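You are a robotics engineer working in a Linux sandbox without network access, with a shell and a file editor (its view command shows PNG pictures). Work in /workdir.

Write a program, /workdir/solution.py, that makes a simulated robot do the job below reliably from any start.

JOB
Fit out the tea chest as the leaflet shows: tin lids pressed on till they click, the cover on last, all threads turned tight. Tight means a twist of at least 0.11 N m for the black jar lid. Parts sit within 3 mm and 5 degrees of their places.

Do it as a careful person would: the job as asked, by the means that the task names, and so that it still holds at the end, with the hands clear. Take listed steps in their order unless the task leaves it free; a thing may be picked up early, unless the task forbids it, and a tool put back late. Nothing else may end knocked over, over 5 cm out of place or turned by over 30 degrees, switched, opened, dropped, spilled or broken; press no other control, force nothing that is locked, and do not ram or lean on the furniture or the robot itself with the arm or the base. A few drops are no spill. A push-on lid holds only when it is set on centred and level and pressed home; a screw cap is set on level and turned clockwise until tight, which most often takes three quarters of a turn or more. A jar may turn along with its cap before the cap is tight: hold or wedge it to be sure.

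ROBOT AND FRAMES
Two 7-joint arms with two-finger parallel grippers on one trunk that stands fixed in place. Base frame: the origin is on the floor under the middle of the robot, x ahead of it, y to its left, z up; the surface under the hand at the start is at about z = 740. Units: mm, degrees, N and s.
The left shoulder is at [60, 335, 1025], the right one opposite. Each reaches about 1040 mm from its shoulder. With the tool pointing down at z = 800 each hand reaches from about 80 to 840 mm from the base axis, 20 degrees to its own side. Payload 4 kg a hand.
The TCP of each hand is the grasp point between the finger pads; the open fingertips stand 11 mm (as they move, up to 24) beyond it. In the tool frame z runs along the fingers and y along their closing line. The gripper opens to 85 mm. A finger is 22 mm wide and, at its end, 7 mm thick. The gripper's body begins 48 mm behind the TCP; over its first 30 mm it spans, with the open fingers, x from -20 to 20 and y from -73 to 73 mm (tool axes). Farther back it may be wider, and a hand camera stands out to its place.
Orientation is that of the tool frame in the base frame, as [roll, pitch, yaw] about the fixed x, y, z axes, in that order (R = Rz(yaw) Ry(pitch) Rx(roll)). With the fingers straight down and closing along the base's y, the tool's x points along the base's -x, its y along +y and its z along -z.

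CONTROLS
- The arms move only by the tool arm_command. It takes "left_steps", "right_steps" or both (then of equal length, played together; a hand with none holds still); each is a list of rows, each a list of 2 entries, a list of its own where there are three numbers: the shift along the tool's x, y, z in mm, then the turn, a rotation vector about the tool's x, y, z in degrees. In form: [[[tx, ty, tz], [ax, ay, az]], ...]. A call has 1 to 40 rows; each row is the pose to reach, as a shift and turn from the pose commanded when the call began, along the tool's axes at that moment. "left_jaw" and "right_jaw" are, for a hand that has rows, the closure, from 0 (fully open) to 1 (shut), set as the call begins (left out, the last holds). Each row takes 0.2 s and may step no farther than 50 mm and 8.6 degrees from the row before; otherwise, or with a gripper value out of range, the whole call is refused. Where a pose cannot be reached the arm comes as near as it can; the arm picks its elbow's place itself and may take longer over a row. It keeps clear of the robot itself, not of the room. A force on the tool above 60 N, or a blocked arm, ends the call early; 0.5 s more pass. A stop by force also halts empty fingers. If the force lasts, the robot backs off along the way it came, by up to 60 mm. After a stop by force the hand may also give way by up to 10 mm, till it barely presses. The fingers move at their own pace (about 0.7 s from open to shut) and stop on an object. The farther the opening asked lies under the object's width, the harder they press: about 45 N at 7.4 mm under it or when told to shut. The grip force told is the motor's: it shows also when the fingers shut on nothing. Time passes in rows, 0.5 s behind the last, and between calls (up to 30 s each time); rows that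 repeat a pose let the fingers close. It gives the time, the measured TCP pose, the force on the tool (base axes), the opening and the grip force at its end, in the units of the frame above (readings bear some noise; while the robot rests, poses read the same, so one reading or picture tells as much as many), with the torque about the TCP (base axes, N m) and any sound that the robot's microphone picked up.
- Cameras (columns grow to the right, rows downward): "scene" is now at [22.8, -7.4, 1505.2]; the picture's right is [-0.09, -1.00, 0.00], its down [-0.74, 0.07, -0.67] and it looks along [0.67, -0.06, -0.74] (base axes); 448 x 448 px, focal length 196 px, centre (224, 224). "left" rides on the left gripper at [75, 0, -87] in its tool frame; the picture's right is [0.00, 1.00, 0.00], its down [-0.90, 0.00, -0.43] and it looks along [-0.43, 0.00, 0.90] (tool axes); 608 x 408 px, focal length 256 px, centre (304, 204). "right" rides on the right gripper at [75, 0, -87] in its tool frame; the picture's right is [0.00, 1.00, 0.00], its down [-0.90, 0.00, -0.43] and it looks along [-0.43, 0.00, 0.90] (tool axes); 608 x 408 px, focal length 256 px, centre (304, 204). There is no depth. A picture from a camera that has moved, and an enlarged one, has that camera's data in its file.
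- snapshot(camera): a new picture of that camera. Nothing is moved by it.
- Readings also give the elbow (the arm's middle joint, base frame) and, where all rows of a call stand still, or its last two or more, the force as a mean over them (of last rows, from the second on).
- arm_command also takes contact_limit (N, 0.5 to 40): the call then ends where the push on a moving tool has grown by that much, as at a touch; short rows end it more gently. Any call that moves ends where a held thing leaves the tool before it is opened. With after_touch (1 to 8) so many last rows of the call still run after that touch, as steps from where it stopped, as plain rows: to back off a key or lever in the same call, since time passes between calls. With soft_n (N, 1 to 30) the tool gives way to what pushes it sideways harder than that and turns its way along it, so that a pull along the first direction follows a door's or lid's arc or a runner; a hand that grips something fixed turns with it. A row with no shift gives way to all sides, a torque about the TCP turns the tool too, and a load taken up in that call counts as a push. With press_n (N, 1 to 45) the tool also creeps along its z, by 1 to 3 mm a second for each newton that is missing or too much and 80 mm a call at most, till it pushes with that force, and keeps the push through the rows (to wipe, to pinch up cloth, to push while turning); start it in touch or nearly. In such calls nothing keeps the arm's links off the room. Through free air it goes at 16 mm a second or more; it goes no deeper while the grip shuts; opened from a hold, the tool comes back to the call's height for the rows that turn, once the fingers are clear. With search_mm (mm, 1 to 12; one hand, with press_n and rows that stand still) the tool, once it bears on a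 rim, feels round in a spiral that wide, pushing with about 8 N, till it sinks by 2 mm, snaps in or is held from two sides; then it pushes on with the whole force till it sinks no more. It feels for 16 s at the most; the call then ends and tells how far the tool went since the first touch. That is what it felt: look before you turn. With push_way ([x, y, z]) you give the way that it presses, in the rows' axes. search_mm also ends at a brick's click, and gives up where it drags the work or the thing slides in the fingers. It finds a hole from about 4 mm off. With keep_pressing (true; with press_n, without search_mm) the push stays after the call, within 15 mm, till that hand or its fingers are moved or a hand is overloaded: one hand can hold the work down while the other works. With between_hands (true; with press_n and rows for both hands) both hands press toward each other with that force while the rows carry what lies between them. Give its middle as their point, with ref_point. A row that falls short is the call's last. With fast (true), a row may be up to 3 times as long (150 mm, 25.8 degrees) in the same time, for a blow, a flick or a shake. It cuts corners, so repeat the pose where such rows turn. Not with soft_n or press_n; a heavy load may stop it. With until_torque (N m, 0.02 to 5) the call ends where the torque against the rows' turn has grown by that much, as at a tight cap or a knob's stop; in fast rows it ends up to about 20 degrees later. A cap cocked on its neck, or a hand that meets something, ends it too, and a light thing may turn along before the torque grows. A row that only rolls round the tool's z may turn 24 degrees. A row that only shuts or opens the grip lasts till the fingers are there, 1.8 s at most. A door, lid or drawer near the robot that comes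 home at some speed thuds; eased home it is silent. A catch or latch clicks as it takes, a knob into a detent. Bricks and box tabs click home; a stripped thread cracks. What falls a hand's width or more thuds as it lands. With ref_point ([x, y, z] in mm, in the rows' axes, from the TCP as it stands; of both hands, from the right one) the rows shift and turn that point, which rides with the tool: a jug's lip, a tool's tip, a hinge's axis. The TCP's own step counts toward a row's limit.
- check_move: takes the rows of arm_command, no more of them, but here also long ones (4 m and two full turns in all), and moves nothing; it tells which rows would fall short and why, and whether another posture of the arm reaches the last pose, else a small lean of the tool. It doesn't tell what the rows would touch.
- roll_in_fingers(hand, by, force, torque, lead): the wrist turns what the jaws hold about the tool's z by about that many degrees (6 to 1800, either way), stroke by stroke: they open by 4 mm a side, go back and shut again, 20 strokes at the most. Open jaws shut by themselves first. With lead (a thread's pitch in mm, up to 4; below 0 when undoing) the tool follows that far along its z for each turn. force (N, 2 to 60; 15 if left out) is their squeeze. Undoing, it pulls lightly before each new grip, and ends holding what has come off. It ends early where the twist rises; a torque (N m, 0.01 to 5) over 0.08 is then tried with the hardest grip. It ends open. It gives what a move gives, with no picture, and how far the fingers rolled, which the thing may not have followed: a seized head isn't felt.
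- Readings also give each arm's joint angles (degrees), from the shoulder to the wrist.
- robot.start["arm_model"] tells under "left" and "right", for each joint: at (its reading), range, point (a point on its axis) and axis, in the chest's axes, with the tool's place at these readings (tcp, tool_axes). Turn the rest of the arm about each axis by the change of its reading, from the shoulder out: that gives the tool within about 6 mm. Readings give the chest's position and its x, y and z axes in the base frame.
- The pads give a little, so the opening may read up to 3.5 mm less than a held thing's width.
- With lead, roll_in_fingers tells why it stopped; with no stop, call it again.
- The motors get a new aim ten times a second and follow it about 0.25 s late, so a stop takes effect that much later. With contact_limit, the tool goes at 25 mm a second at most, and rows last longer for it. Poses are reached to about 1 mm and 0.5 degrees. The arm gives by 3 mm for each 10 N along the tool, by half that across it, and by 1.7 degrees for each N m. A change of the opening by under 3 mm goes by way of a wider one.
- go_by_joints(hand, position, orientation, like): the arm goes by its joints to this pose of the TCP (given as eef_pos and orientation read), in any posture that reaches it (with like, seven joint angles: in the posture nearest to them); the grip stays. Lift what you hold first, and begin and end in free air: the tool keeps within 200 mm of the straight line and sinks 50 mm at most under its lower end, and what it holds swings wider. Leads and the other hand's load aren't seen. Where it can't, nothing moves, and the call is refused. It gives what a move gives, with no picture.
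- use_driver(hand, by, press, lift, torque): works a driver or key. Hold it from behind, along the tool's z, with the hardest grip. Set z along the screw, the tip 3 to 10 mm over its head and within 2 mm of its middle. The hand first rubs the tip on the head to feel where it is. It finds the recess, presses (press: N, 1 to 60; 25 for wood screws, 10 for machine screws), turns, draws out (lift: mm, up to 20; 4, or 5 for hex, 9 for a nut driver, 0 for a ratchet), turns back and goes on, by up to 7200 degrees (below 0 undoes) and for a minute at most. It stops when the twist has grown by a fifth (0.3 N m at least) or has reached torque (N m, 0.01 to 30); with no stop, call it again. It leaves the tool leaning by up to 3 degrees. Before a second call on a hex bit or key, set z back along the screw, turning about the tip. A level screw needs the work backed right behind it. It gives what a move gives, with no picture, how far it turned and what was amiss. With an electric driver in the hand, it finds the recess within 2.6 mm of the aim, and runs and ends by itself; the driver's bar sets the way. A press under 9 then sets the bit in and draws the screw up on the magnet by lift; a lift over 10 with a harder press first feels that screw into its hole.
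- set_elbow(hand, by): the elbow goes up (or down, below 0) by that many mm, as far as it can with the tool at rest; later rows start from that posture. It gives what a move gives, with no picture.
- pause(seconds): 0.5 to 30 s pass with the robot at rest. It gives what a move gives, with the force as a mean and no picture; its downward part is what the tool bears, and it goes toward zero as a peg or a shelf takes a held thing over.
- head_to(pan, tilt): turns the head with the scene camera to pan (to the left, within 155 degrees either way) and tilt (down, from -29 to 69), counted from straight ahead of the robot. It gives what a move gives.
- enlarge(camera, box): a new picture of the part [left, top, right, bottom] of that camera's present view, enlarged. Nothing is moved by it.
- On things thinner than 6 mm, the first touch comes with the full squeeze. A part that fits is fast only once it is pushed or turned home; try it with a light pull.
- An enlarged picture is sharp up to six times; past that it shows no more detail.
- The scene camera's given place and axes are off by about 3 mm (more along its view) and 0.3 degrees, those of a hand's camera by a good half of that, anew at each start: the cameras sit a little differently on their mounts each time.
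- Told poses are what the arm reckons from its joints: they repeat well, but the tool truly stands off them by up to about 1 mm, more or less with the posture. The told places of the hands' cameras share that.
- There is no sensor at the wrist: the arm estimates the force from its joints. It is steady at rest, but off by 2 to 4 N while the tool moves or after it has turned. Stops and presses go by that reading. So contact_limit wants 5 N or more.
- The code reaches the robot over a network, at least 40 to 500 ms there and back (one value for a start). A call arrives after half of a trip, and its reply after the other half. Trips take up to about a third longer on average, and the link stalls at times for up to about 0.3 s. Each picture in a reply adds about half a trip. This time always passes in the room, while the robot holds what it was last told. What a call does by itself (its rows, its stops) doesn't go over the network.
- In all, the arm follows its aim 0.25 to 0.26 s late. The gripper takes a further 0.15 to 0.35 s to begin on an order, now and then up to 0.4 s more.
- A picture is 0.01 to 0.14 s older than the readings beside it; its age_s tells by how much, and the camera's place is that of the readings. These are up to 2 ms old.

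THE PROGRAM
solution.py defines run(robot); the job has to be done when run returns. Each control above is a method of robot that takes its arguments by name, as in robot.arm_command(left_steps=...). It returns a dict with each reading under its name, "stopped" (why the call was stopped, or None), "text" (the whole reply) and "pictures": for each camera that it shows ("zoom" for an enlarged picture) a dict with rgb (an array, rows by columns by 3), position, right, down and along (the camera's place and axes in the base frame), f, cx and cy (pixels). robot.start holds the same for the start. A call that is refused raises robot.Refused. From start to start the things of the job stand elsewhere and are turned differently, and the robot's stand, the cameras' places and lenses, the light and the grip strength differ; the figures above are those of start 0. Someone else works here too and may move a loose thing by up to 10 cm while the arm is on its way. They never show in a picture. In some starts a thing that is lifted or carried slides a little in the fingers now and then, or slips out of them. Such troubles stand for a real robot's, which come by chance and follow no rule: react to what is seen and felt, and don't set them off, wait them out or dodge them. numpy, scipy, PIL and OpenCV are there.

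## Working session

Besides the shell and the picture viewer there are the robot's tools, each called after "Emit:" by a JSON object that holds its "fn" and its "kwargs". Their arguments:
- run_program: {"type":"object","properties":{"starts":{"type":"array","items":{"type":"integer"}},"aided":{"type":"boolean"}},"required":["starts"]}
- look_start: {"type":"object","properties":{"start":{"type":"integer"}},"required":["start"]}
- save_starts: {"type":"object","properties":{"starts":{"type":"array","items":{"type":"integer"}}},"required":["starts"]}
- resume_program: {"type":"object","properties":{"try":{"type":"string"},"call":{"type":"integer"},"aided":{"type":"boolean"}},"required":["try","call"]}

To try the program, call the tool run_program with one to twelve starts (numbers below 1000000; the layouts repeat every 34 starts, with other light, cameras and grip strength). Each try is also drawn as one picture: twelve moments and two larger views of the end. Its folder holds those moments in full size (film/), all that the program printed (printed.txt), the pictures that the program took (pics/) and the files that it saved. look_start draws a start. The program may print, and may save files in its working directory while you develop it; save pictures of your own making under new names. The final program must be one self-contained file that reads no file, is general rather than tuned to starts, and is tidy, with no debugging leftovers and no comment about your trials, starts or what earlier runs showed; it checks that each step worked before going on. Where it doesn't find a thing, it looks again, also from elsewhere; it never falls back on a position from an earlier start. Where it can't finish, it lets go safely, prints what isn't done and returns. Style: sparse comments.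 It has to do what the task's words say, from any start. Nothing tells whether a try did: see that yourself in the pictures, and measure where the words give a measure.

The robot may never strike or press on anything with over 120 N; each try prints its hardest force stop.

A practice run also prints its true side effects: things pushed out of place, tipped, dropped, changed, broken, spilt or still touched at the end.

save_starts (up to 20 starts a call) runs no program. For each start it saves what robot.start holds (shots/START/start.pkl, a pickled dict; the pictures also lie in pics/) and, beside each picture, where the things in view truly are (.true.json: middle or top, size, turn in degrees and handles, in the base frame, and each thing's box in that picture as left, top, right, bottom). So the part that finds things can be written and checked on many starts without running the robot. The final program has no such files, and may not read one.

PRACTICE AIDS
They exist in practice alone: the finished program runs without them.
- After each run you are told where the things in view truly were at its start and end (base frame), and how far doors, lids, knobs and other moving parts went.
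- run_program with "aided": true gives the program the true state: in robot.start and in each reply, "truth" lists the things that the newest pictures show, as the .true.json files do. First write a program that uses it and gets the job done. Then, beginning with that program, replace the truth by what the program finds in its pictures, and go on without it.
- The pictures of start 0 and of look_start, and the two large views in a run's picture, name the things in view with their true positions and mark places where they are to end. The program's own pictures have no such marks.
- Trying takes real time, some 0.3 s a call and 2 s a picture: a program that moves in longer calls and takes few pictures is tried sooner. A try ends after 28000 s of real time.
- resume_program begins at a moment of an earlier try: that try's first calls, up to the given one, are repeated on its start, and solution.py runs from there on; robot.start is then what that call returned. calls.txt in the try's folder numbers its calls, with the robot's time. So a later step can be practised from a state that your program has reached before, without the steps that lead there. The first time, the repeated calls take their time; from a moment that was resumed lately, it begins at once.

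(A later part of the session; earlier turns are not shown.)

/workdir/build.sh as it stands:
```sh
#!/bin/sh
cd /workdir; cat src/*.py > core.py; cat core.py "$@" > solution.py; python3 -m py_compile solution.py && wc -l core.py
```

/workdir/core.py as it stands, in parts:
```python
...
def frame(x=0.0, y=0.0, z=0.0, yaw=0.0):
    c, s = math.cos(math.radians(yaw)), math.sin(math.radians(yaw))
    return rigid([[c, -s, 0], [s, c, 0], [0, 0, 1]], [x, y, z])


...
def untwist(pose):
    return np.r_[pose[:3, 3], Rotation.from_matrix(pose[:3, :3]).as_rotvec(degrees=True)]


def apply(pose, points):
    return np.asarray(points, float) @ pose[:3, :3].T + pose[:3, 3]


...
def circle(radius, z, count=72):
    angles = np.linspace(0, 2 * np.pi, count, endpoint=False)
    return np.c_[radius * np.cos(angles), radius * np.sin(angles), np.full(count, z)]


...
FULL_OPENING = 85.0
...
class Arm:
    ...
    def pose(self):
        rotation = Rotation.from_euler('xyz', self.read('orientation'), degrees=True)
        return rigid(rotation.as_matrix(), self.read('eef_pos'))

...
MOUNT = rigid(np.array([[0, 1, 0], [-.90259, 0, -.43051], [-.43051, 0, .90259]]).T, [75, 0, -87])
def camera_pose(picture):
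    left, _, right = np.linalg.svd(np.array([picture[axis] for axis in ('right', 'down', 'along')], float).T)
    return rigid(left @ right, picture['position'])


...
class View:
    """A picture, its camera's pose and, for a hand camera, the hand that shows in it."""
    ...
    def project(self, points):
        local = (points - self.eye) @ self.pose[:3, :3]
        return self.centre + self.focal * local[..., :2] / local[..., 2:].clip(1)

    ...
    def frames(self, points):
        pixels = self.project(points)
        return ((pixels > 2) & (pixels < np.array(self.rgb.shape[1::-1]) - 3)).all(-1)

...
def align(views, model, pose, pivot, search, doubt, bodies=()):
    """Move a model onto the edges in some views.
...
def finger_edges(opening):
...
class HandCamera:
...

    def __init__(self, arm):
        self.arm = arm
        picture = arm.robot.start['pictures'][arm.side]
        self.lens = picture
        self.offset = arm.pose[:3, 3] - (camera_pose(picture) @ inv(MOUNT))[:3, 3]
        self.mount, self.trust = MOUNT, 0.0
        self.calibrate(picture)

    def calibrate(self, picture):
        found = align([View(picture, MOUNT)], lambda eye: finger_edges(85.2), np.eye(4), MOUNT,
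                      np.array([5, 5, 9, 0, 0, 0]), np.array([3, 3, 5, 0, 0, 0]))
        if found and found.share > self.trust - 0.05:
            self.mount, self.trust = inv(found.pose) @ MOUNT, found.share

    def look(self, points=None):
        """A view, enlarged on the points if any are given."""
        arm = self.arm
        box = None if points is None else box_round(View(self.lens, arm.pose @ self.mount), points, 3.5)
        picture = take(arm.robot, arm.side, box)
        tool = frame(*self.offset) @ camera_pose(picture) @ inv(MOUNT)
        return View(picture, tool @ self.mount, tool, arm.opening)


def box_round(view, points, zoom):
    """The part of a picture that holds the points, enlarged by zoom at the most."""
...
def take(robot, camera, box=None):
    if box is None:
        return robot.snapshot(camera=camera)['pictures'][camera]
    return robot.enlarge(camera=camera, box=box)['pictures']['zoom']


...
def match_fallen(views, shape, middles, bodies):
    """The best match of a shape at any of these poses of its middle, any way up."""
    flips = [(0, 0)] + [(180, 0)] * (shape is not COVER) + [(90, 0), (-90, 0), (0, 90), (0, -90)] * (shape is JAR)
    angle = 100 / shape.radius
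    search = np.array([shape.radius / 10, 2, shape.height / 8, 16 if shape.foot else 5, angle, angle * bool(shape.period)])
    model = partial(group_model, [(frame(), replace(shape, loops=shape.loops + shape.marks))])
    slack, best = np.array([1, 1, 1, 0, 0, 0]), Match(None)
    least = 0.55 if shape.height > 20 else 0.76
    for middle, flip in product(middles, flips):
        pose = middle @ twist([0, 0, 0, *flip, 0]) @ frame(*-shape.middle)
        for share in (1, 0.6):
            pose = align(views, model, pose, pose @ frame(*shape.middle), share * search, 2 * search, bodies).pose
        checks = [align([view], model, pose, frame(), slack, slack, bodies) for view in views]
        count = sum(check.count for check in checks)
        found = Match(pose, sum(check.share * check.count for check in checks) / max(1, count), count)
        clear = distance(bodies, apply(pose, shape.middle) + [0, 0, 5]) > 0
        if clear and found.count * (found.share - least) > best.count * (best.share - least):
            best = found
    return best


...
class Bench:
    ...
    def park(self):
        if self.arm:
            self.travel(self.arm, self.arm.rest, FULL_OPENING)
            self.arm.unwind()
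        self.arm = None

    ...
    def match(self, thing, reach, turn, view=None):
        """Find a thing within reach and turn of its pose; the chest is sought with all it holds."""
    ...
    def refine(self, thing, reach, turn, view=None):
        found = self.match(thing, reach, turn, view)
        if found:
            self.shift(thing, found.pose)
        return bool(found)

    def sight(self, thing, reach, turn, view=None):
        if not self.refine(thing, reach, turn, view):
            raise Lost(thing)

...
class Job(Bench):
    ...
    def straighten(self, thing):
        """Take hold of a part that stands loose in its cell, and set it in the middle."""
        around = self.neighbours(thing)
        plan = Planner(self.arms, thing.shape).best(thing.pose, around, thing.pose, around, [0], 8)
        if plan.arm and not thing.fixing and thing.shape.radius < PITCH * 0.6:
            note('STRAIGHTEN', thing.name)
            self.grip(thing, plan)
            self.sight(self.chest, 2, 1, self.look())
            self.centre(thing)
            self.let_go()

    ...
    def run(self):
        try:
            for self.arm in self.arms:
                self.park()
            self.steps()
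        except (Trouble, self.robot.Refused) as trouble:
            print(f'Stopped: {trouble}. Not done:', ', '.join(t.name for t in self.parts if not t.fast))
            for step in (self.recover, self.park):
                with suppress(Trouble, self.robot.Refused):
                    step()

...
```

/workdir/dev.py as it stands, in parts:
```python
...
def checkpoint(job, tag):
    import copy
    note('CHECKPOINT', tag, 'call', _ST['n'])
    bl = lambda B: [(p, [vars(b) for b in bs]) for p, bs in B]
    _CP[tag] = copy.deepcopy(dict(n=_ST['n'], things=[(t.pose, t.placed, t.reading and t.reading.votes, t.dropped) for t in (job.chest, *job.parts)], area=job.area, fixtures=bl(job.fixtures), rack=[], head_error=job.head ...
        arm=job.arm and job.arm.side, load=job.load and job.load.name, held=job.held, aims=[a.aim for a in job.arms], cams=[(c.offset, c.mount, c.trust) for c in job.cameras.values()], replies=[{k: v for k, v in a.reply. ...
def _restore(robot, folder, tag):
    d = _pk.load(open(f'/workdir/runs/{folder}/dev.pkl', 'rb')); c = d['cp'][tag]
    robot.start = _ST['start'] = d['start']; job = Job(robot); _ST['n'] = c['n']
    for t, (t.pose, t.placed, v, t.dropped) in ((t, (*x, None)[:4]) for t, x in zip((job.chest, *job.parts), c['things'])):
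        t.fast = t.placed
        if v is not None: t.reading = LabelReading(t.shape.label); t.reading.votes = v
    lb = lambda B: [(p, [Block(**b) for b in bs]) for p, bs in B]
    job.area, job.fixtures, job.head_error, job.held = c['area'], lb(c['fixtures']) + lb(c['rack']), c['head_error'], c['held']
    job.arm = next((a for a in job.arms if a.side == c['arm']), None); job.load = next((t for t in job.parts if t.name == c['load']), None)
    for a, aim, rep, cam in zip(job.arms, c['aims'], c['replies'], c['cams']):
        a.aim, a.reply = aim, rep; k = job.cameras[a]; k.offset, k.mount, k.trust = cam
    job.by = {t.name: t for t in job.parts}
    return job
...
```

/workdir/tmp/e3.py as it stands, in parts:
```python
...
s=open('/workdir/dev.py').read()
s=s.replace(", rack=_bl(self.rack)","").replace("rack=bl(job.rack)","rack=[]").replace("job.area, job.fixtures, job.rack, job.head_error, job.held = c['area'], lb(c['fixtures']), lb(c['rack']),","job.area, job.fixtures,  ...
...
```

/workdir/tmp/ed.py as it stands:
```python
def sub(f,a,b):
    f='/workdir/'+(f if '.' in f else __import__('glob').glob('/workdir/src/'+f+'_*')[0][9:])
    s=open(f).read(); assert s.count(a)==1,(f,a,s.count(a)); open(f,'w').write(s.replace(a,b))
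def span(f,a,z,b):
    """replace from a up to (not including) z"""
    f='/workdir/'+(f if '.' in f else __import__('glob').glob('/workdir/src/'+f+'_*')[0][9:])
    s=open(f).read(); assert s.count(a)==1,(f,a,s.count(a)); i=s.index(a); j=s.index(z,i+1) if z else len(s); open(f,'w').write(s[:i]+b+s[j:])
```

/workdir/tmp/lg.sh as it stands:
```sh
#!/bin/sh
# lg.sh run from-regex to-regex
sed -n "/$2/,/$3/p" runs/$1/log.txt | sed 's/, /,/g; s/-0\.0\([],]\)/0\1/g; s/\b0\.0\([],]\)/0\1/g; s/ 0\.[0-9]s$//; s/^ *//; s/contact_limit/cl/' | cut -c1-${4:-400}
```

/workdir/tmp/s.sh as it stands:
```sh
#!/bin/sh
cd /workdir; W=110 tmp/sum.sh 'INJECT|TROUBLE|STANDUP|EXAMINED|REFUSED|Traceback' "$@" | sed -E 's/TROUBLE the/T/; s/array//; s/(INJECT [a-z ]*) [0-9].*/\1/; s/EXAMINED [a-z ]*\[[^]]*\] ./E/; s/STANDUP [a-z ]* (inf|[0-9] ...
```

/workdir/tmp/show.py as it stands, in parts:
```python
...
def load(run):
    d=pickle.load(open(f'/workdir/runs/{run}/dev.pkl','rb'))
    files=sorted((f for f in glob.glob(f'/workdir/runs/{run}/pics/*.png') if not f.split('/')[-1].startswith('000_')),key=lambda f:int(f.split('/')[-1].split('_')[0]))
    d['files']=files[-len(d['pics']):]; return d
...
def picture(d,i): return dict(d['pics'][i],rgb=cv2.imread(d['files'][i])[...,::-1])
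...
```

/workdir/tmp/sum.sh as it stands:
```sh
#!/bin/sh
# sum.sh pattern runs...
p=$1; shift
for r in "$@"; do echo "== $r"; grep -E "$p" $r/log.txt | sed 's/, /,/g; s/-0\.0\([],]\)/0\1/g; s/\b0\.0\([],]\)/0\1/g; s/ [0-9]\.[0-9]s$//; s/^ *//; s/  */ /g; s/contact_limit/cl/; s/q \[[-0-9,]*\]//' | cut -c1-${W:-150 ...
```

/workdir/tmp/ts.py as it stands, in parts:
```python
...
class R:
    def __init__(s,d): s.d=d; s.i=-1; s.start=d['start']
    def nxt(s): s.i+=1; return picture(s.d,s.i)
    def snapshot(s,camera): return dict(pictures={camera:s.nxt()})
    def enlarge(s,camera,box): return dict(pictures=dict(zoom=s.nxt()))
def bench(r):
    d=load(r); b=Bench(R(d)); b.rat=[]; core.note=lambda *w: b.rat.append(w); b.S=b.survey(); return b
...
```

```bash
cd /workdir && grep -E "fingers d|tea chest d|RESULT|PLAN|LOWERED|TROUBLE|PRESSED" runs/033_start76/log.txt | head -48 | sed 's/, /,/g; s/0\.0\b/0/g; s/  */ /g' | cut -c1-120; python3 tmp/show.py 033_start76 2 19 20 26 124 125
```

```text
 fit0 p-1 fingers d [3.03,2.7,3.42,-0,0,0] at [-3.9,3.0,1.9] 0 share 0.60 n 72 0.0s
 fit1 p-1 fingers d [0.76,0.62,-0.77,0,-0,-0] at [-0.2,0.8,-1.0] -0 share 0.92 n 72 0.0s
 fit2 p7 tea chest d [-7.85,1.63,3.83,-0,0,-0.32] at [653.9,83.8,743.8] 91.0 share 0.83 n 743 0.9s
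PLAN long divider 7.3 left 0
 fit12 p13 tea chest d [-1.2,-0.09,4.47,0,0,-0.14] at [654.5,84.3,744.5] 90.9 share 0.79 n 604 0.4s
 fit13 p14 tea chest d [-2.13,0.29,4.44,0,0,0.06] at [654.2,84.3,744.4] 90.9 share 0.79 n 563 0.3s
LOWERED long divider [-1. -1. 16.6 -0. -0.5 -0.2]
 fit19 p17 tea chest d [-0.91,-0.47,5.41,0,0,0.11] at [654.7,85.5,745.4] 91.0 share 0.83 n 536 0.3s
 fit20 p18 tea chest d [-1.56,-0.99,2.84,-0,-0,0.1] at [655.7,85.0,742.8] 91.1 share 0.52 n 502 0.3s
LOWERED long divider [-0.5 0.1 21.7 -0. 0.5 0.2]
 fit24 p21 tea chest d [-0.65,1.17,4.62,0,0,-0.24] at [654.5,84.8,744.6] 90.9 share 0.78 n 562 0.3s
 fit25 p22 tea chest d [-1.68,0.51,2.44,0,-0,-0.44] at [654.0,84.7,742.4] 90.4 share 0.51 n 528 0.3s
LOWERED long divider [ 0.1 -0.3 1.9 -0.1 -0.6 0.1]
 fit26 p23 tea chest d [-1.0,1.04,1.26,-0,0,0.33] at [653.0,84.5,741.3] 90.8 share 0.48 n 870 0.4s
RESULT long divider [ 1.9 -0.4 0. -0. -0. 0.3]
 fit28 p25 tea chest d [-0.57,-0.12,1.32,0,0,-0.02] at [653.1,84.4,741.3] 90.8 share 0.51 n 870 0.5s
RESULT long divider [ 2.1 -0.3 0. -0. -0. 0.3]
PLAN left short divider 7.9 left 0
 fit37 p32 tea chest d [4.69,-2.12,2.18,0,0,-0.06] at [655.1,89.5,742.2] 90.7 share 0.45 n 719 0.3s
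 fit38 p33 tea chest d [-0.27,0.55,1.01,-0,0,-0.08] at [653.6,89.3,741.0] 90.6 share 0.47 n 571 0.2s
LOWERED left short divider [-0.8 -0.2 18.4 0.1 -0.1 0.3]
PRESSED left short divider -0.3
 fit40 p35 tea chest d [0.03,-0.88,1.08,0,0,-0.07] at [654.0,89.3,741.1] 90.5 share 0.50 n 838 0.5s
RESULT left short divider [-0.5 -0.5 0. -0. 0. 0.3]
PLAN right short divider 9.2 left 0
 fit49 p42 tea chest d [-1.22,-0.18,0.91,0,0,0.07] at [653.7,88.1,740.9] 90.6 share 0.48 n 738 0.4s
 fit50 p43 tea chest d [0.88,-1.38,2.6,-0,-0,0.15] at [654.6,88.9,742.6] 90.8 share 0.41 n 657 BAD 0.3s
LOWERED right short divider [-0.4 1.7 19.7 0.3 0.3 -0. ]
PRESSED right short divider -0.3
 fit52 p45 tea chest d [0.68,-1.39,2.36,0,-0,-0.11] at [654.6,88.7,742.4] 90.5 share 0.57 n 891 0.5s
RESULT right short divider [ 0. -1.8 0. -0. -0. -179.7]
 fit54 p47 tea chest d [-0.01,-1.22,2.41,0,-0,0.2] at [654.8,88.7,742.4] 90.7 share 0.54 n 890 0.5s
RESULT right short divider [ 0.1 -1.7 0. -0. -0. -179.8]
PLAN honey jar 7.8 right 0
PLAN honey jar 10.9 left 0
 fit69 p60 tea chest d [1.55,3.78,3.45,-0,-0,-0.02] at [650,90.2,743.4] 90.7 share 0.57 n 588 0.4s
 fit70 p61 tea chest d [0.78,1.42,0.91,0,-0,-0.17] at [648.6,89.4,740.9] 90.5 share 0.43 n 577 BAD 0.3s
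LOWERED honey jar [-0.3 -0.3 0.2 -0. 0.1 0.2]
 fit71 p62 tea chest d [1.43,0.69,2.22,0,-0,-0.07] at [649.3,90,742.2] 90.6 share 0.53 n 861 0.5s
RESULT honey jar [-0.6 -1. 0. -0. -0. 0.1]
PLAN drip cup 4.8 left 0
 fit82 p69 tea chest d [2.73,-0.49,4.04,0,-0,-0.01] at [649.8,91.7,744.0] 90.6 share 0.70 n 540 0.4s
 fit83 p70 tea chest d [2.09,-0.06,3.99,0,-0,-0.05] at [649.9,91.9,744.0] 90.5 share 0.70 n 556 0.3s
LOWERED drip cup [-0.1 -0.7 0.2 0. 0.1 0.1]
 fit84 p71 tea chest d [-0.34,0.97,2.63,0,0,0.05] at [648.9,89.6,742.6] 90.6 share 0.49 n 888 0.5s
RESULT drip cup [ 1.9 -0.4 0. -0. -0. -89.9]
PLAN drip cup 2.8 left 0
 fit89 p76 tea chest d [2.01,1.88,1.65,-0,-0,-0.5] at [647.1,90.4,741.6] 90.1 share 0.31 n 480 BAD 0.3s
```

View /workdir/tmp/m.png

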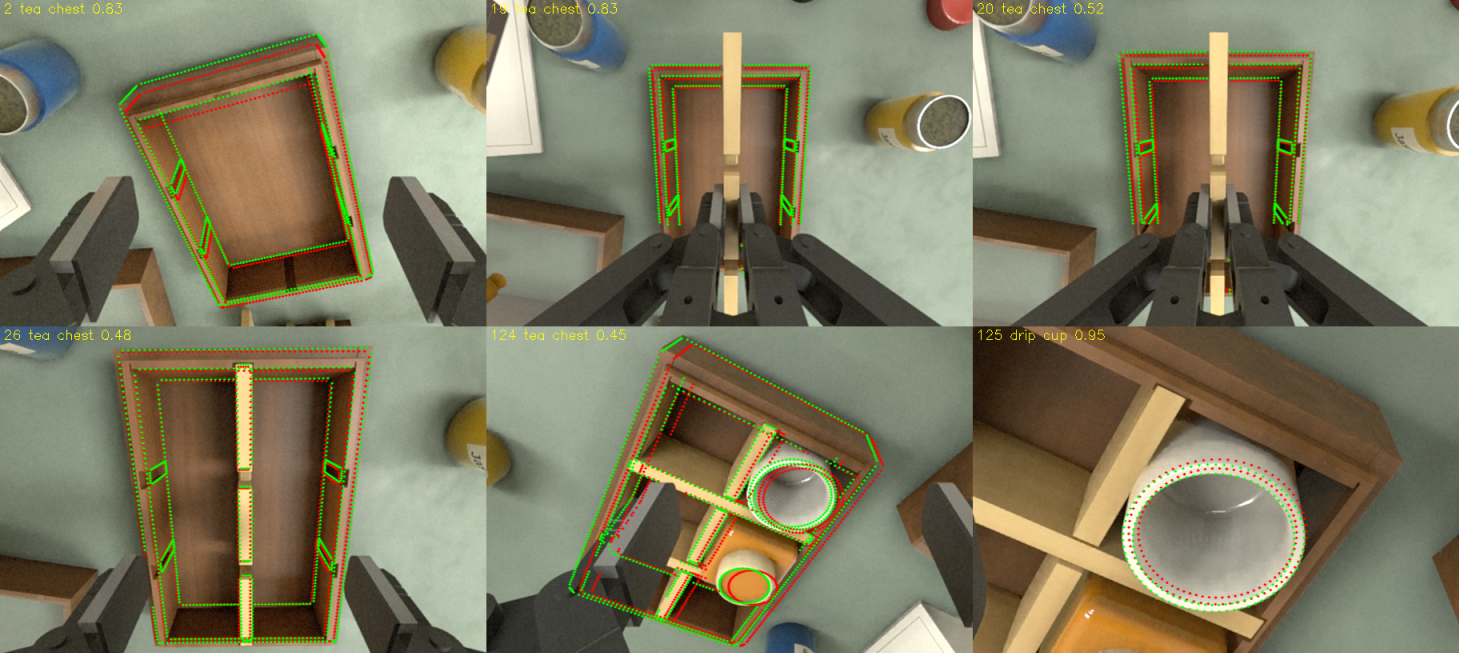

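```bash
cd /workdir && grep -H "fingers d" runs/01[5-9]_*/log.txt runs/020*/log.txt runs/025*/log.txt runs/03*/log.txt | sed 's/runs.[0-9]*_//; s/.log.txt: *//; s/p-1 fingers//; s/, -\?0.0, -\?0.0, -\?0.0//; s/at .*share//; s/ n 72.*//' | sort -u | awk '{print $NF, $0}' | sort -n | awk 'NR<=14 || NR%8==0' | cut -d' ' -f2-; cd tmp; cat > cf.py <<'EOF'
from show import *
ims=[]
for a in sys.argv[1:]:
    r,side=a.split(':'); d=load(r); p=d['start']['pictures'][side]; v=View(p,MOUNT)
    f=align([v],lambda eye:finger_edges(85.2),np.eye(4),MOUNT,np.array([5,5,9,0,0,0]),np.array([3,3,5,0,0,0])); print(a,f.share,untwist(inv(MOUNT)@f.pose@MOUNT).round(1),p['f'],p['cx'],p['cy'],untwist(inv(Arm(type('R',(),dict(start=d['start'])),side).pose@MOUNT)@camera_pose(p)).round(1))
    im=cv2.resize(np.uint8(255*(v.rgb/255)**.6),None,fx=5,fy=5,interpolation=cv2.INTER_CUBIC)
    for P,c in ((np.eye(4),(255,0,0)),(f.pose,(0,255,0))):
        px=(v.project(apply(P,finger_edges(85.2)[0]))+.5)*5
        for q in px: cv2.circle(im,tuple(int(x) for x in q),1,c,-1)
    cs=[px[:36].mean(0).astype(int),px[36:].mean(0).astype(int)]
    ims.append(np.hstack([im[c[1]-190:c[1]+190,c[0]-170:c[0]+170] for c in cs]))
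cv2.imwrite('m.png',np.hstack(ims)[...,::-1])
EOF
python3 cf.py 033_start76:left 033_start76:right
```

```text
start76fit0  d [3.03, 2.7, 3.42]  0.60
start35fit1  d [1.46, 1.22, -1.79]  0.81
start35fit0  d [-1.4, 0.39, 0.47]  0.83
start38fit1  d [1.25, 1.96, 0.41]  0.88
start69fit1  d [-0.62, 0.05, -3.36]  0.88
start11fit1  d [-0.3, 1.44, 1.8]  0.89
start14fit0  d [1.1, 0.03, -0.37]  0.89
start43fit0  d [-1.99, 0.9, 0.0]  0.89
start9fit0  d [0.94, -1.74, 2.5]  0.89
start0fit1  d [-0.08, 1.18, -0.39]  0.90
start18fit1  d [0.33, 0.18, -0.33]  0.90
start3fit0  d [-0.8, 2.02, -0.65]  0.90
start45fit1  d [1.1, 0.87, -3.27]  0.90
start51fit1  d [-2.43, -0.52, -0.74]  0.90
start13fit0  d [-0.38, 2.21, -1.76]  0.92
start15fit0  d [0.75, 0.71, -0.9]  0.93
start34fit0  d [0.23, -0.24, -2.66]  0.94
start73fit1  d [-1.28, 0.55, 0.21]  0.94
start17fit1  d [-0.16, 1.62, 0.35]  0.96
start11fit0  d [-1.06, -0.61, -4.0]  0.97
start42fit1  d [0.11, 0.09, 0.1]  0.97
start5fit0  d [0.38, -0.01, -0.56]  0.97
start3fit1  d [1.58, -1.81, -0.88]  0.99
start74fit0  d [0.71, 0.19, 1.26]  0.99
start52fit1  d [0.06, -0.28, -1.4]  1.00
033_start76:left 0.5972222222222222 [ 3.   2.7  3.4 -0.   0.   0. ] 256.1 304.0 204.0 [-0.8  0.8  0.2 -0.  -0.1  0. ]
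033_start76:right 0.9166666666666666 [ 0.8  0.6 -0.8  0.  -0.  -0. ] 256.1 304.0 204.0 [ 0.1  0.8 -0.5  0.  -0.   0. ]
```

View /workdir/tmp/m.png

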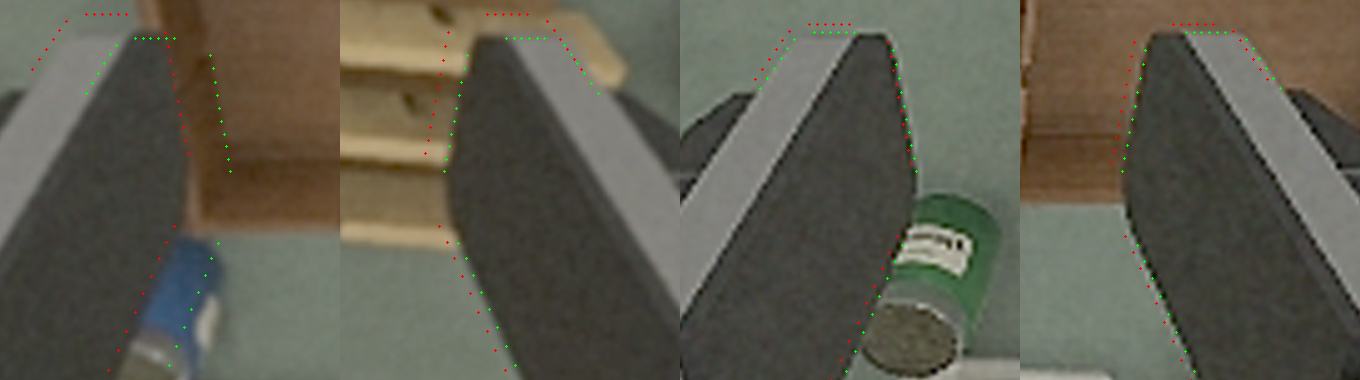

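```bash
cd /workdir/tmp; cat > cf2.py <<'EOF'
from show import *
E=finger_edges(85.2)
def cal(vs):
    f=align(vs,lambda eye:E,np.eye(4),MOUNT,np.array([5,5,9,0,0,0]),np.array([3,3,5,0,0,0])); return untwist(inv(MOUNT)@f.pose@MOUNT)[:3],f.share
D=[]
for r in sys.argv[1:]:
    d=load(r)
    for side in ('left','right'):
        v0=View(d['start']['pictures'][side],MOUNT); vs=[]; w=85
        for i,p in enumerate(d['pics']):
            if p['cam']!=side or len(vs)>=2: continue
            w=next(c[2][side+'_width'] for c in d['calls'][:p['call']][::-1] if isinstance(c[2],dict) and side+'_width' in c[2])
            if w>84.7 and p['f']>330:
                v=View(picture(d,i),MOUNT)
                if v.frames(E[0]).mean()>.7: vs.append(v)
        if not vs: continue
        a,b,c=cal([v0]),cal(vs[:1]),cal([v0,vs[0]]); D.append(b[0]-a[0])
        if min(a[1],b[1],c[1])<.85: print(r,side,*[(x[0].round(1).tolist(),round(float(x[1]),2)) for x in (a,b,c)])
D=np.array(D); print(len(D),np.median(D,0).round(2),np.percentile(abs(D-np.median(D,0)),80,axis=0).round(2))
EOF
python3 cf2.py $(cd ../runs; ls -d 019_* 020_* 025_* 030_* 033_*)
```

```text
019_start35 left ([-1.4, 0.4, 0.5], 0.83) ([-1.4, 0.5, 1.0], 0.98) ([-1.4, 0.5, 0.8], 0.9)
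019_start35 right ([1.5, 1.2, -1.8], 0.81) ([1.4, 1.3, -1.6], 1.0) ([1.4, 1.3, -1.7], 0.91)
025_start45 left ([0.3, -1.2, 1.2], 0.96) ([0.4, -1.0, 1.2], 0.84) ([0.3, -1.1, 1.1], 0.89)
030_start52 left ([-1.8, -1.3, -0.8], 0.92) ([-1.8, -1.2, -0.1], 0.85) ([-1.8, -1.3, -0.4], 0.9)
033_start76 left ([3.0, 2.7, 3.4], 0.6) ([1.0, 1.3, -2.2], 1.0) ([1.0, 1.2, -2.3], 0.97)
52 [-0.    0.03  0.21] [0.06 0.14 0.28]
```

```bash
cd /workdir/tmp; cat > e1.py <<'EOF'
from ed import *
span('d','''    def __init__(self, arm):
        self.arm = arm
        picture''','''        tool = frame(*self.offset)''','''    def __init__(self, arm):
        self.arm, self.lens = arm, arm.robot.start['pictures'][arm.side]
        self.offset = arm.pose[:3, 3] - (camera_pose(self.lens) @ inv(MOUNT))[:3, 3]
        self.mount, self.trusted = MOUNT, False
        self.finger_views = [View(self.lens, MOUNT)]

    def calibrate(self):
        """Fit the fingers in one more picture, so that no one background can mislead."""
        edges, views = finger_edges(85.2), self.finger_views
        views.append(View(take(self.arm.robot, self.arm.side, box_round(views[0], edges[0] * [1, 1.2, 1], 3)), MOUNT))
        found = align(views, lambda eye: edges, np.eye(4), MOUNT,
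                      np.array([5, 5, 9, 0, 0, 0]), np.array([3, 3, 5, 0, 0, 0]))
        if found.share > 0.7:
            self.mount = inv(found.pose) @ MOUNT
        self.trusted = found.share > 0.85 or len(views) > 4

    def look(self, points=None):
        """A view, enlarged on the points if any are given."""
        arm = self.arm
        if not self.trusted and arm.opening > FULL_OPENING - 0.5:
            self.calibrate()
        box = None if points is None else box_round(View(self.lens, arm.pose @ self.mount), points, 3.5)
        picture = take(arm.robot, arm.side, box)
''')
sub('h','''            for self.arm in self.arms:
                self.park()
''','''            for self.arm, camera in self.cameras.items():
                self.park()
                camera.calibrate()
''')
sub('h','self.sight(self.chest, 2, 1, self.look())','self.refine(self.chest, 2, 1, self.look())')
sub('e','''    search = np.array([shape.radius / 10, 2, shape.height / 8, 16 if shape.foot else 5, angle, angle * bool(shape.period)])
''','''    search = np.array([shape.radius / 10, 2, shape.height / 8,
                       16 if shape.foot else 5, angle, angle * bool(shape.period)])
''')
sub('dev.py','c.mount, c.trust)','c.mount, c.trusted)')
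sub('dev.py','k.mount, k.trust =','k.mount, k.trusted =')
sub('tmp/ts.py',"    def nxt(s): s.i+=1; return picture(s.d,s.i)","""    def nxt(s):
        s.i+=1
        while s.d['pics'][s.i]['cam']!='scene': s.i+=1
        return picture(s.d,s.i)""")
EOF
python3 e1.py; ../build.sh dev.py
```

```text
1903 core.py
```

Emit:
{"fn": "run_program", "kwargs": {"starts": [76,77,78,79,80,81]}}

```text
start 76: the program ran to its end; ended at 821 s after 450 calls; force stops 0; side effects: none; picture: runs/034_start76/film.png
truly, at the start (base frame, mm): tea chest middle [652.0, 88.0, 764.0], turned 91.0 degrees; long divider middle [719.0, 333.0, 767.0], turned -96.0 degrees; short divider middle [677.0, 337.0, 767.0], turned -96.0 degrees; short divider middle [635.0, 342.0, 767.0], turned -96.0 degrees; green tea tin middle [775.0, -318.0, 770.0], turned -83.0 degrees; red tea tin middle [428.0, -254.0, 770.0], turned -26.0 degrees; blue tea tin middle [784.0, -37.0, 770.0], turned 142.0 degrees; yellow tea tin middle [481.0, 33.0, 770.0], turned 160.0 degrees; honey jar middle [708.0, -120.0, 770.0], turned -92.0 degrees; drip cup middle [460.0, 267.0, 765.0], turned -86.0 degrees; strainer basket middle [652.0, 468.0, 762.0], turned 71.0 degrees; chest cover middle [887.0, 199.0, 774.0], turned 170.0 degrees; green tin lid middle [555.0, -278.0, 747.0], turned -71.0 degrees; red tin lid middle [436.0, -85.0, 747.0], turned 134.0 degrees; blue tin lid middle [678.0, -497.0, 747.0], turned -117.0 degrees; yellow tin lid middle [572.0, -421.0, 747.0], turned -71.0 degrees
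truly, at the end (base frame, mm): tea chest middle [652.0, 88.0, 764.0], turned 89.0 degrees; long divider middle [651.0, 88.0, 769.0], turned -91.0 degrees; short divider middle [652.0, 120.0, 769.0], turned 179.0 degrees; short divider middle [651.0, 57.0, 769.0], turned -1.0 degrees; green tea tin middle [621.0, 26.0, 780.0], turned 90.0 degrees; red tea tin middle [620.0, 90.0, 780.0], turned 91.0 degrees; blue tea tin middle [623.0, 152.0, 780.0], turned 91.0 degrees; yellow tea tin middle [682.0, 27.0, 780.0], turned 89.0 degrees; honey jar middle [682.0, 90.0, 780.0], turned 89.0 degrees; drip cup middle [684.0, 150.0, 775.0], turned -86.0 degrees; strainer basket middle [684.0, 150.0, 790.0], turned 71.0 degrees; chest cover middle [652.0, 88.0, 814.0], turned 90.0 degrees; green tin lid middle [621.0, 26.0, 808.0], turned -86.0 degrees; red tin lid middle [620.0, 90.0, 808.0], turned 103.0 degrees; blue tin lid middle [623.0, 152.0, 808.0], turned -118.0 degrees; yellow tin lid middle [682.0, 27.0, 808.0], turned 13.0 degrees

start 77: the program ran to its end; ended at 669 s after 400 calls; force stops 0; side effects: none; picture: runs/034_start77/film.png
truly, at the start (base frame, mm): tea chest middle [658.0, 16.0, 764.0], turned -88.0 degrees; long divider middle [644.0, 253.0, 767.0], turned -73.0 degrees; short divider middle [604.0, 241.0, 767.0], turned -73.0 degrees; short divider middle [564.0, 229.0, 767.0], turned -73.0 degrees; green tea tin middle [776.0, -212.0, 770.0], turned -90.0 degrees; red tea tin middle [786.0, -340.0, 770.0], turned 10.0 degrees; blue tea tin middle [514.0, -354.0, 770.0], turned -147.0 degrees; yellow tea tin middle [541.0, -100.0, 770.0], turned -3.0 degrees; honey jar middle [806.0, 16.0, 770.0], turned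 -152.0 degrees; drip cup middle [579.0, 450.0, 765.0], turned 3.0 degrees; strainer basket middle [871.0, 364.0, 762.0], turned -167.0 degrees; chest cover middle [931.0, 150.0, 774.0], turned -87.0 degrees; green tin lid middle [649.0, -337.0, 747.0], turned -150.0 degrees; red tin lid middle [608.0, -458.0, 747.0], turned -164.0 degrees; blue tin lid middle [487.0, -223.0, 747.0], turned 179.0 degrees; yellow tin lid middle [711.0, -458.0, 747.0], turned 70.0 degrees
truly, at the end (base frame, mm): tea chest middle [658.0, 16.0, 764.0], turned -88.0 degrees; long divider middle [658.0, 16.0, 769.0], turned -88.0 degrees; short divider middle [660.0, -16.0, 769.0], turned 2.0 degrees; short divider middle [657.0, 47.0, 769.0], turned 2.0 degrees; green tea tin middle [687.0, 79.0, 780.0], turned -86.0 degrees; red tea tin middle [689.0, 18.0, 780.0], turned -86.0 degrees; blue tea tin middle [692.0, -44.0, 780.0], turned -87.0 degrees; yellow tea tin middle [627.0, 77.0, 780.0], turned -87.0 degrees; honey jar middle [627.0, 15.0, 780.0], turned -89.0 degrees; drip cup middle [629.0, -48.0, 775.0], turned -10.0 degrees; strainer basket middle [629.0, -47.0, 790.0], turned 105.0 degrees; chest cover middle [658.0, 16.0, 814.0], turned -88.0 degrees; green tin lid middle [687.0, 79.0, 808.0], turned -147.0 degrees; red tin lid middle [689.0, 18.0, 808.0], turned -162.0 degrees; blue tin lid middle [692.0, -44.0, 808.0], turned -179.0 degrees; yellow tin lid middle [627.0, 77.0, 808.0], turned 72.0 degrees

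start 78: the program ran to its end; ended at 683 s after 417 calls; force stops 0; side effects: none; picture: runs/034_start78/film.png
truly, at the start (base frame, mm): tea chest middle [626.0, 31.0, 764.0], turned -96.0 degrees; long divider middle [643.0, 288.0, 767.0], turned -112.0 degrees; short divider middle [604.0, 304.0, 767.0], turned -112.0 degrees; short divider middle [565.0, 319.0, 767.0], turned -112.0 degrees; green tea tin middle [591.0, -336.0, 770.0], turned 72.0 degrees; red tea tin middle [477.0, 127.0, 770.0], turned 123.0 degrees; blue tea tin middle [452.0, -18.0, 770.0], turned -164.0 degrees; yellow tea tin middle [552.0, -177.0, 770.0], turned 76.0 degrees; honey jar middle [749.0, -38.0, 770.0], turned -90.0 degrees; drip cup middle [743.0, 448.0, 765.0], turned 86.0 degrees; strainer basket middle [466.0, 248.0, 762.0], turned 80.0 degrees; chest cover middle [858.0, 210.0, 774.0], turned -148.0 degrees; green tin lid middle [421.0, -199.0, 747.0], turned -29.0 degrees; red tin lid middle [699.0, -435.0, 747.0], turned -10.0 degrees; blue tin lid middle [712.0, -130.0, 747.0], turned 71.0 degrees; yellow tin lid middle [549.0, -496.0, 747.0], turned -38.0 degrees
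truly, at the end (base frame, mm): tea chest middle [625.0, 31.0, 764.0], turned -97.0 degrees; long divider middle [626.0, 31.0, 769.0], turned -97.0 degrees; short divider middle [630.0, 62.0, 769.0], turned -7.0 degrees; short divider middle [622.0, -1.0, 769.0], turned 173.0 degrees; green tea tin middle [664.0, 89.0, 780.0], turned -99.0 degrees; blue tea tin middle [648.0, -35.0, 780.0], turned -95.0 degrees; yellow tea tin middle [602.0, 97.0, 780.0], turned -95.0 degrees; honey jar middle [596.0, 35.0, 780.0], turned -98.0 degrees; drip cup middle [588.0, -27.0, 775.0], turned 140.0 degrees; strainer basket middle [586.0, -27.0, 790.0], turned 58.0 degrees; chest cover middle [626.0, 31.0, 814.0], turned -97.0 degrees; green tin lid middle [664.0, 89.0, 808.0], turned -36.0 degrees; red tin lid middle [656.0, 27.0, 808.0], turned -2.0 degrees; blue tin lid middle [648.0, -35.0, 808.0], turned 79.0 degrees; yellow tin lid middle [602.0, 97.0, 808.0], turned -45.0 degrees; black jar lid middle [596.0, 35.0, 808.0], turned -170.0 degrees

start 79: the program ran to its end; ended at 878 s after 459 calls; force stops 0; side effects: none; picture: runs/034_start79/film.png
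truly, at the start (base frame, mm): tea chest middle [651.0, 6.0, 764.0], turned 18.0 degrees; long divider middle [579.0, 208.0, 767.0], turned -110.0 degrees; short divider middle [540.0, 222.0, 767.0], turned -110.0 degrees; short divider middle [500.0, 237.0, 767.0], turned -110.0 degrees; green tea tin middle [485.0, -38.0, 770.0], turned 78.0 degrees; red tea tin middle [586.0, -314.0, 770.0], turned -172.0 degrees; blue tea tin middle [430.0, -562.0, 770.0], turned -14.0 degrees; yellow tea tin middle [674.0, -154.0, 770.0], turned 98.0 degrees; honey jar middle [537.0, -207.0, 770.0], turned 85.0 degrees; drip cup middle [454.0, 357.0, 765.0], turned -66.0 degrees; strainer basket middle [749.0, 436.0, 762.0], turned -7.0 degrees; chest cover middle [820.0, 242.0, 774.0], turned -36.0 degrees; green tin lid middle [496.0, -443.0, 747.0], turned 101.0 degrees; red tin lid middle [385.0, -356.0, 747.0], turned 60.0 degrees; blue tin lid middle [739.0, -374.0, 747.0], turned 145.0 degrees; yellow tin lid middle [639.0, -433.0, 747.0], turned 2.0 degrees
truly, at the end (base frame, mm): tea chest middle [651.0, 6.0, 764.0], turned 18.0 degrees; long divider middle [650.0, 6.0, 769.0], turned -162.0 degrees; short divider middle [621.0, -4.0, 769.0], turned -72.0 degrees; short divider middle [681.0, 16.0, 769.0], turned -72.0 degrees; green tea tin middle [582.0, 16.0, 780.0], turned 20.0 degrees; red tea tin middle [641.0, 35.0, 780.0], turned 19.0 degrees; yellow tea tin middle [602.0, -44.0, 780.0], turned 18.0 degrees; honey jar middle [662.0, -23.0, 780.0], turned 18.0 degrees; drip cup middle [720.0, -5.0, 775.0], turned -167.0 degrees; strainer basket middle [720.0, -5.0, 790.0], turned -63.0 degrees; chest cover middle [651.0, 6.0, 814.0], turned 18.0 degrees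; green tin lid middle [582.0, 16.0, 808.0], turned 105.0 degrees; red tin lid middle [641.0, 35.0, 808.0], turned 63.0 degrees; blue tin lid middle [700.0, 55.0, 808.0], turned -152.0 degrees; yellow tin lid middle [602.0, -44.0, 808.0], turned -10.0 degrees; black jar lid middle [662.0, -23.0, 808.0], turned -90.0 degrees

start 80: the program ran to its end; ended at 778 s after 414 calls; force stops 0; side effects: none; picture: runs/034_start80/film.png
truly, at the start (base frame, mm): tea chest middle [561.0, 5.0, 764.0], turned -3.0 degrees; long divider middle [724.0, 184.0, 767.0], turned -114.0 degrees; short divider middle [686.0, 201.0, 767.0], turned -114.0 degrees; short divider middle [648.0, 218.0, 767.0], turned -114.0 degrees; green tea tin middle [668.0, -259.0, 770.0], turned -61.0 degrees; red tea tin middle [512.0, -137.0, 770.0], turned -1.0 degrees; blue tea tin middle [622.0, -406.0, 770.0], turned 121.0 degrees; yellow tea tin middle [738.0, -50.0, 770.0], turned -137.0 degrees; honey jar middle [701.0, -171.0, 770.0], turned -144.0 degrees; drip cup middle [556.0, 295.0, 765.0], turned 63.0 degrees; strainer basket middle [555.0, 149.0, 762.0], turned -31.0 degrees; chest cover middle [871.0, 249.0, 774.0], turned -84.0 degrees; green tin lid middle [529.0, -227.0, 747.0], turned 82.0 degrees; red tin lid middle [488.0, -458.0, 747.0], turned -168.0 degrees; blue tin lid middle [759.0, -523.0, 747.0], turned -47.0 degrees; yellow tin lid middle [604.0, -545.0, 747.0], turned 154.0 degrees
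truly, at the end (base frame, mm): tea chest middle [561.0, 5.0, 764.0], turned -3.0 degrees; long divider middle [562.0, 6.0, 769.0], turned -3.0 degrees; short divider middle [531.0, 8.0, 769.0], turned -93.0 degrees; short divider middle [593.0, 3.0, 769.0], turned -93.0 degrees; green tea tin middle [502.0, 40.0, 780.0], turned -4.0 degrees; blue tea tin middle [626.0, 33.0, 780.0], turned -4.0 degrees; yellow tea tin middle [498.0, -22.0, 780.0], turned -4.0 degrees; honey jar middle [561.0, -25.0, 780.0], turned -4.0 degrees; drip cup middle [622.0, -29.0, 775.0], turned 60.0 degrees; strainer basket middle [621.0, -30.0, 790.0], turned -94.0 degrees; chest cover middle [561.0, 5.0, 814.0], turned -4.0 degrees; green tin lid middle [502.0, 40.0, 808.0], turned 78.0 degrees; red tin lid middle [564.0, 37.0, 808.0], turned -172.0 degrees; blue tin lid middle [626.0, 33.0, 808.0], turned -65.0 degrees; yellow tin lid middle [498.0, -22.0, 808.0], turned 150.0 degrees; black jar lid middle [561.0, -25.0, 808.0], turned -142.0 degrees

start 81: the program ran to its end; ended at 678 s after 410 calls; force stops 0; side effects: none; picture: runs/034_start81/film.png
truly, at the start (base frame, mm): tea chest middle [498.0, 64.0, 764.0], turned 45.0 degrees; long divider middle [622.0, 331.0, 767.0], turned -98.0 degrees; short divider middle [581.0, 337.0, 767.0], turned -98.0 degrees; short divider middle [539.0, 343.0, 767.0], turned -98.0 degrees; green tea tin middle [650.0, -131.0, 770.0], turned 14.0 degrees; red tea tin middle [572.0, -128.0, 770.0], turned 167.0 degrees; blue tea tin middle [695.0, -409.0, 770.0], turned 5.0 degrees; yellow tea tin middle [749.0, 56.0, 770.0], turned 77.0 degrees; honey jar middle [729.0, -109.0, 770.0], turned -76.0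 degrees; drip cup middle [396.0, 318.0, 765.0], turned -171.0 degrees; strainer basket middle [506.0, 501.0, 762.0], turned 146.0 degrees; chest cover middle [814.0, 297.0, 774.0], turned 127.0 degrees; green tin lid middle [587.0, -452.0, 747.0], turned 0.0 degrees; red tin lid middle [676.0, -230.0, 747.0], turned 164.0 degrees; blue tin lid middle [468.0, -412.0, 747.0], turned 119.0 degrees; yellow tin lid middle [512.0, -305.0, 747.0], turned -169.0 degrees
truly, at the end (base frame, mm): tea chest middle [498.0, 65.0, 764.0], turned 41.0 degrees; long divider middle [498.0, 66.0, 769.0], turned -139.0 degrees; short divider middle [475.0, 45.0, 769.0], turned -49.0 degrees; short divider middle [522.0, 86.0, 769.0], turned -49.0 degrees; green tea tin middle [430.0, 47.0, 780.0], turned 40.0 degrees; red tea tin middle [477.0, 89.0, 780.0], turned 41.0 degrees; blue tea tin middle [525.0, 130.0, 780.0], turned 43.0 degrees; yellow tea tin middle [473.0, 1.0, 780.0], turned 41.0 degrees; honey jar middle [520.0, 42.0, 780.0], turned 40.0 degrees; drip cup middle [566.0, 83.0, 775.0], turned -145.0 degrees; strainer basket middle [565.0, 84.0, 790.0], turned 81.0 degrees; chest cover middle [498.0, 65.0, 814.0], turned 41.0 degrees; green tin lid middle [430.0, 47.0, 808.0], turned -4.0 degrees; red tin lid middle [477.0, 89.0, 808.0], turned 160.0 degrees; blue tin lid middle [525.0, 130.0, 808.0], turned 115.0 degrees; yellow tin lid middle [473.0, 1.0, 808.0], turned -173.0 degrees
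```

```bash
cd /workdir; tmp/s.sh runs/034_*; cat > tmp/nm.py <<'EOF'
import sys,re,numpy as np
for r in sys.argv[1:]:
    out=[]
    for l in open(r+'/log.txt'):
        m=re.match(r'(RESULT|LOWERED) ([a-z ]+) \[(.*)\]',l)
        if m:
            v=np.array(m[3].split(),float); play=18 if 'short' in m[2] else 3 if 'black' in m[2] else 1.5 if 'lid' in m[2] else 0
            if m[1]=='RESULT' and (np.hypot(*v[:2])>1.4 or 'jar' in m[2] and 'lid' not in m[2] and abs(v[5])>2): out.append(f'R {m[2]} {v[[0,1,5]].tolist()}')
            if m[1]=='LOWERED' and v[2]>play+(4 if play else 2.5): out.append(f'L {m[2]} {v[:3].tolist()}')
        if l.startswith(('STRAIGHTEN','DETOUR','SLID')) or l.startswith('PRESSED') and 'lid' in l: out.append(re.sub(' +',' ',l.strip())[:46])
        if 'fingers d' in l and float(re.search(r'share (\S+)',l)[1])<.86: out.append('cal '+re.search(r'share (\S+)',l)[1])
    print(r[5:],'; '.join(out))
EOF
python3 tmp/nm.py runs/033_start7[1-5] runs/034_*; tmp/lg.sh 034_start76 'LOWERED black' 'RESULT black' 130
```

```text
== runs/034_start76 | T right arm did not get through | E 0.83 690 [ 515,-122, 769],0
== runs/034_start77
== runs/034_start78 | T strainer was not found
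== runs/034_start79 | T tea chest was not found | E 0.98 744 [455,357,763],0 | T yellow tin was not found
== runs/034_start80 | T honey jar was not found
== runs/034_start81 | T fingers met something over the strainer

033_start71 R black jar lid [2.4, 0.4, 93.0]; R black jar lid [2.3, 0.5, 93.0]; DETOUR green tin inf 32.9 [506. 24.]; SLID green tin [ 0.4 -0. 0.1 0. 2.3 0. ]; SLID green tin [ 0.5 -0. -1.2 -0. 0.3 -0. ]
033_start72 R drip cup [-1.5, 0.2, 90.0]
033_start73 
033_start74 SLID black jar lid [-0.1 -0.1 -0.3 -0. 1.6 -0.; R strainer [-1.5, -0.1, 0.5]
033_start75 R black jar lid [-1.7, -1.8, -178.4]; R black jar lid [-1.7, -1.9, -178.4]; SLID yellow tin [ 0.6 -0.1 -1.4 0. -0.2 0. ]; R yellow tin [1.8, 1.0, -0.1]; STRAIGHTEN yellow tin; R yellow tin [1.5, -0.3, -0.1]
034_start76 SLID left short divider [ 1.4 0.1 -0.3 0. -0.6; DETOUR honey jar inf 7.8 [ 338. -150.]; R black jar lid [2.2, 0.7, -90.9]; R black jar lid [2.2, 0.6, -90.9]
034_start77 SLID strainer [-0.8 -0.1 0.8 0. -0. 0. ]
034_start78 R black jar lid [-0.8, 1.9, 95.8]; R black jar lid [-0.9, 1.9, 95.8]
034_start79 SLID long divider [-0.2 0.1 -0.3 0. 1.6 -0. ]; SLID drip cup [-0.8 -0. 1.3 0. -2.4 0. ]; SLID drip cup [ 1.2 0. -1.8 0. 2. 0. ]; SLID black jar lid [ 0.8 -0.2 -0.1 -0. -2.3 -0; R black jar lid [1.8, -0.3, -18.5]; R black jar lid [1.7, -0.4, -18.5]
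034_start80 SLID black jar lid [-1.7 0.1 1.8 -0. -0.7 -0. ; R black jar lid [1.1, 0.9, 3.2]
034_start81 R yellow tin [1.0, -1.0, 0.1]
LOWERED black jar lid [-0.3 -0.2  3.9 -0.1  0.1 -0.1]
#168 t291.4 l  1 {'jaw': 0.41} [683.2,88.5,830.8] F [-0.8,1.9,0.9] w 50.5 0.0 q [20,46,-18,74,-103]
#169 t293.2 l  5  [682.9,88.0,861.4] F [1.2,2.4,-1.4] w 50.5 0.1 q [20,44,-18,78,-104]
#170 t295.1 l  6 {'jaw': 0.0} [683.7,88.2,895.4] F [-0.9,1.6,-1.0] w 85.3 0.1 q [20,40,-17,83,-104]
PLAN black jar lid 6.7 left 0
#171 t298.1 l  8 {'jaw': 0.39} [683.5,88.1,874.3] F [0.6,2.8,-1.2] w 52.5 0.1 q [20,42,-17,80,-104]
fit78 p70 black jar lid d [0.1,-0.34,0.43,0,0,0] at [683.5,87.7,804.1] 0.9 share 0.97 n 72 
#173 t300.1 l  4  [683.3,87.3,854.9] F [-0.4,2.8,0.7] w 52.5 0.0 q [20,44,-17,77,-104]
#174 t302.4 l  8 {'cl': 8} [682.9,87.8,829.6] F [0.3,-1.9,-0.3] w 52.5 0.1 q [19,46,-18,74,-103]
fit79 p71 black jar lid d [-0.15,0.56,0.75,0,0,0] at [683.3,88.1,804.4] 0.9 share 0.99 n 72 
#176 t304.4 l  1 {'jaw': 0.6} [683.1,87.6,830.1] F [1.3,-2.5,-0.2] w 43.2 25.5 q [19,46,-18,74,-103]
fit80 p72 black jar lid d [-0.02,0.22,0.65,0,0,0] at [683.3,87.9,804.4] 0.9 share 0.93 n 72 
CHECKPOINT screw call 177
#178 t336.2 l roll_in_fingers 0 {'by': 540,'torque': 0.16,'lead': 3.0} [684.1,87.8,826.3] F [-1.7,-1.8,0] w 64.4 0.0 q [-4,45,4,72
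#179 t337.5 l  1 {'jaw': 0.6} [684.1,87.8,826.4] F [-1.3,-1.7,0.1] w 43.5 25.7 q [-4,45,4,73,15]
#180 t339.3 l  5  [683.8,87.2,826.6] F [-1.2,-1.7,1.3] w 43.2 25.4 q [-5,45,4,72,18]
TORQUE [-0.06 -0.09  0.35]
#181 t341.0 l  5  [684.0,87.6,826.6] F [0.4,-1.7,1.3] w 43.2 31.3 q [-3,45,3,73,12]
TORQUE [ 0.14  0.19 -0.03]
#182 t342.0 l  1  [683.9,88.3,826.5] F [-0.1,-1.9,1.6] w 43.2 31.3 q [-3,46,3,72,12]
#183 t343.3 l  1 {'jaw': 0.41} [683.6,89.5,826.6] F [1.5,-0.9,2.0] w 50.5 0.0 q [-3,46,3,72,12]
#184 t345.1 l  5  [683.5,88.9,856.6] F [-0.4,-0.4,-3.1] w 50.5 0.1 q [-4,44,3,76,13]
#185 t347.0 l  6 {'jaw': 0.0} [683.5,89.0,891.3] F [-0.6,-1.0,-1.3] w 85.3 0.1 q [-4,40,3,81,13]
fit81 p73 tea chest d [-0.26,0.56,-0.36,0,0,-1.73] at [652.1,88.1,739.6] 89.2 share 0.66 n 984 
fit82 p74 black jar lid d [-2.09,3.1,-3.42,0,0,0] at [681.3,90.8,797.3] -1.7 share 1.00 n 72 
RESULT black jar lid [  2.2   0.7   0.    0.    0.  -90.9]
```

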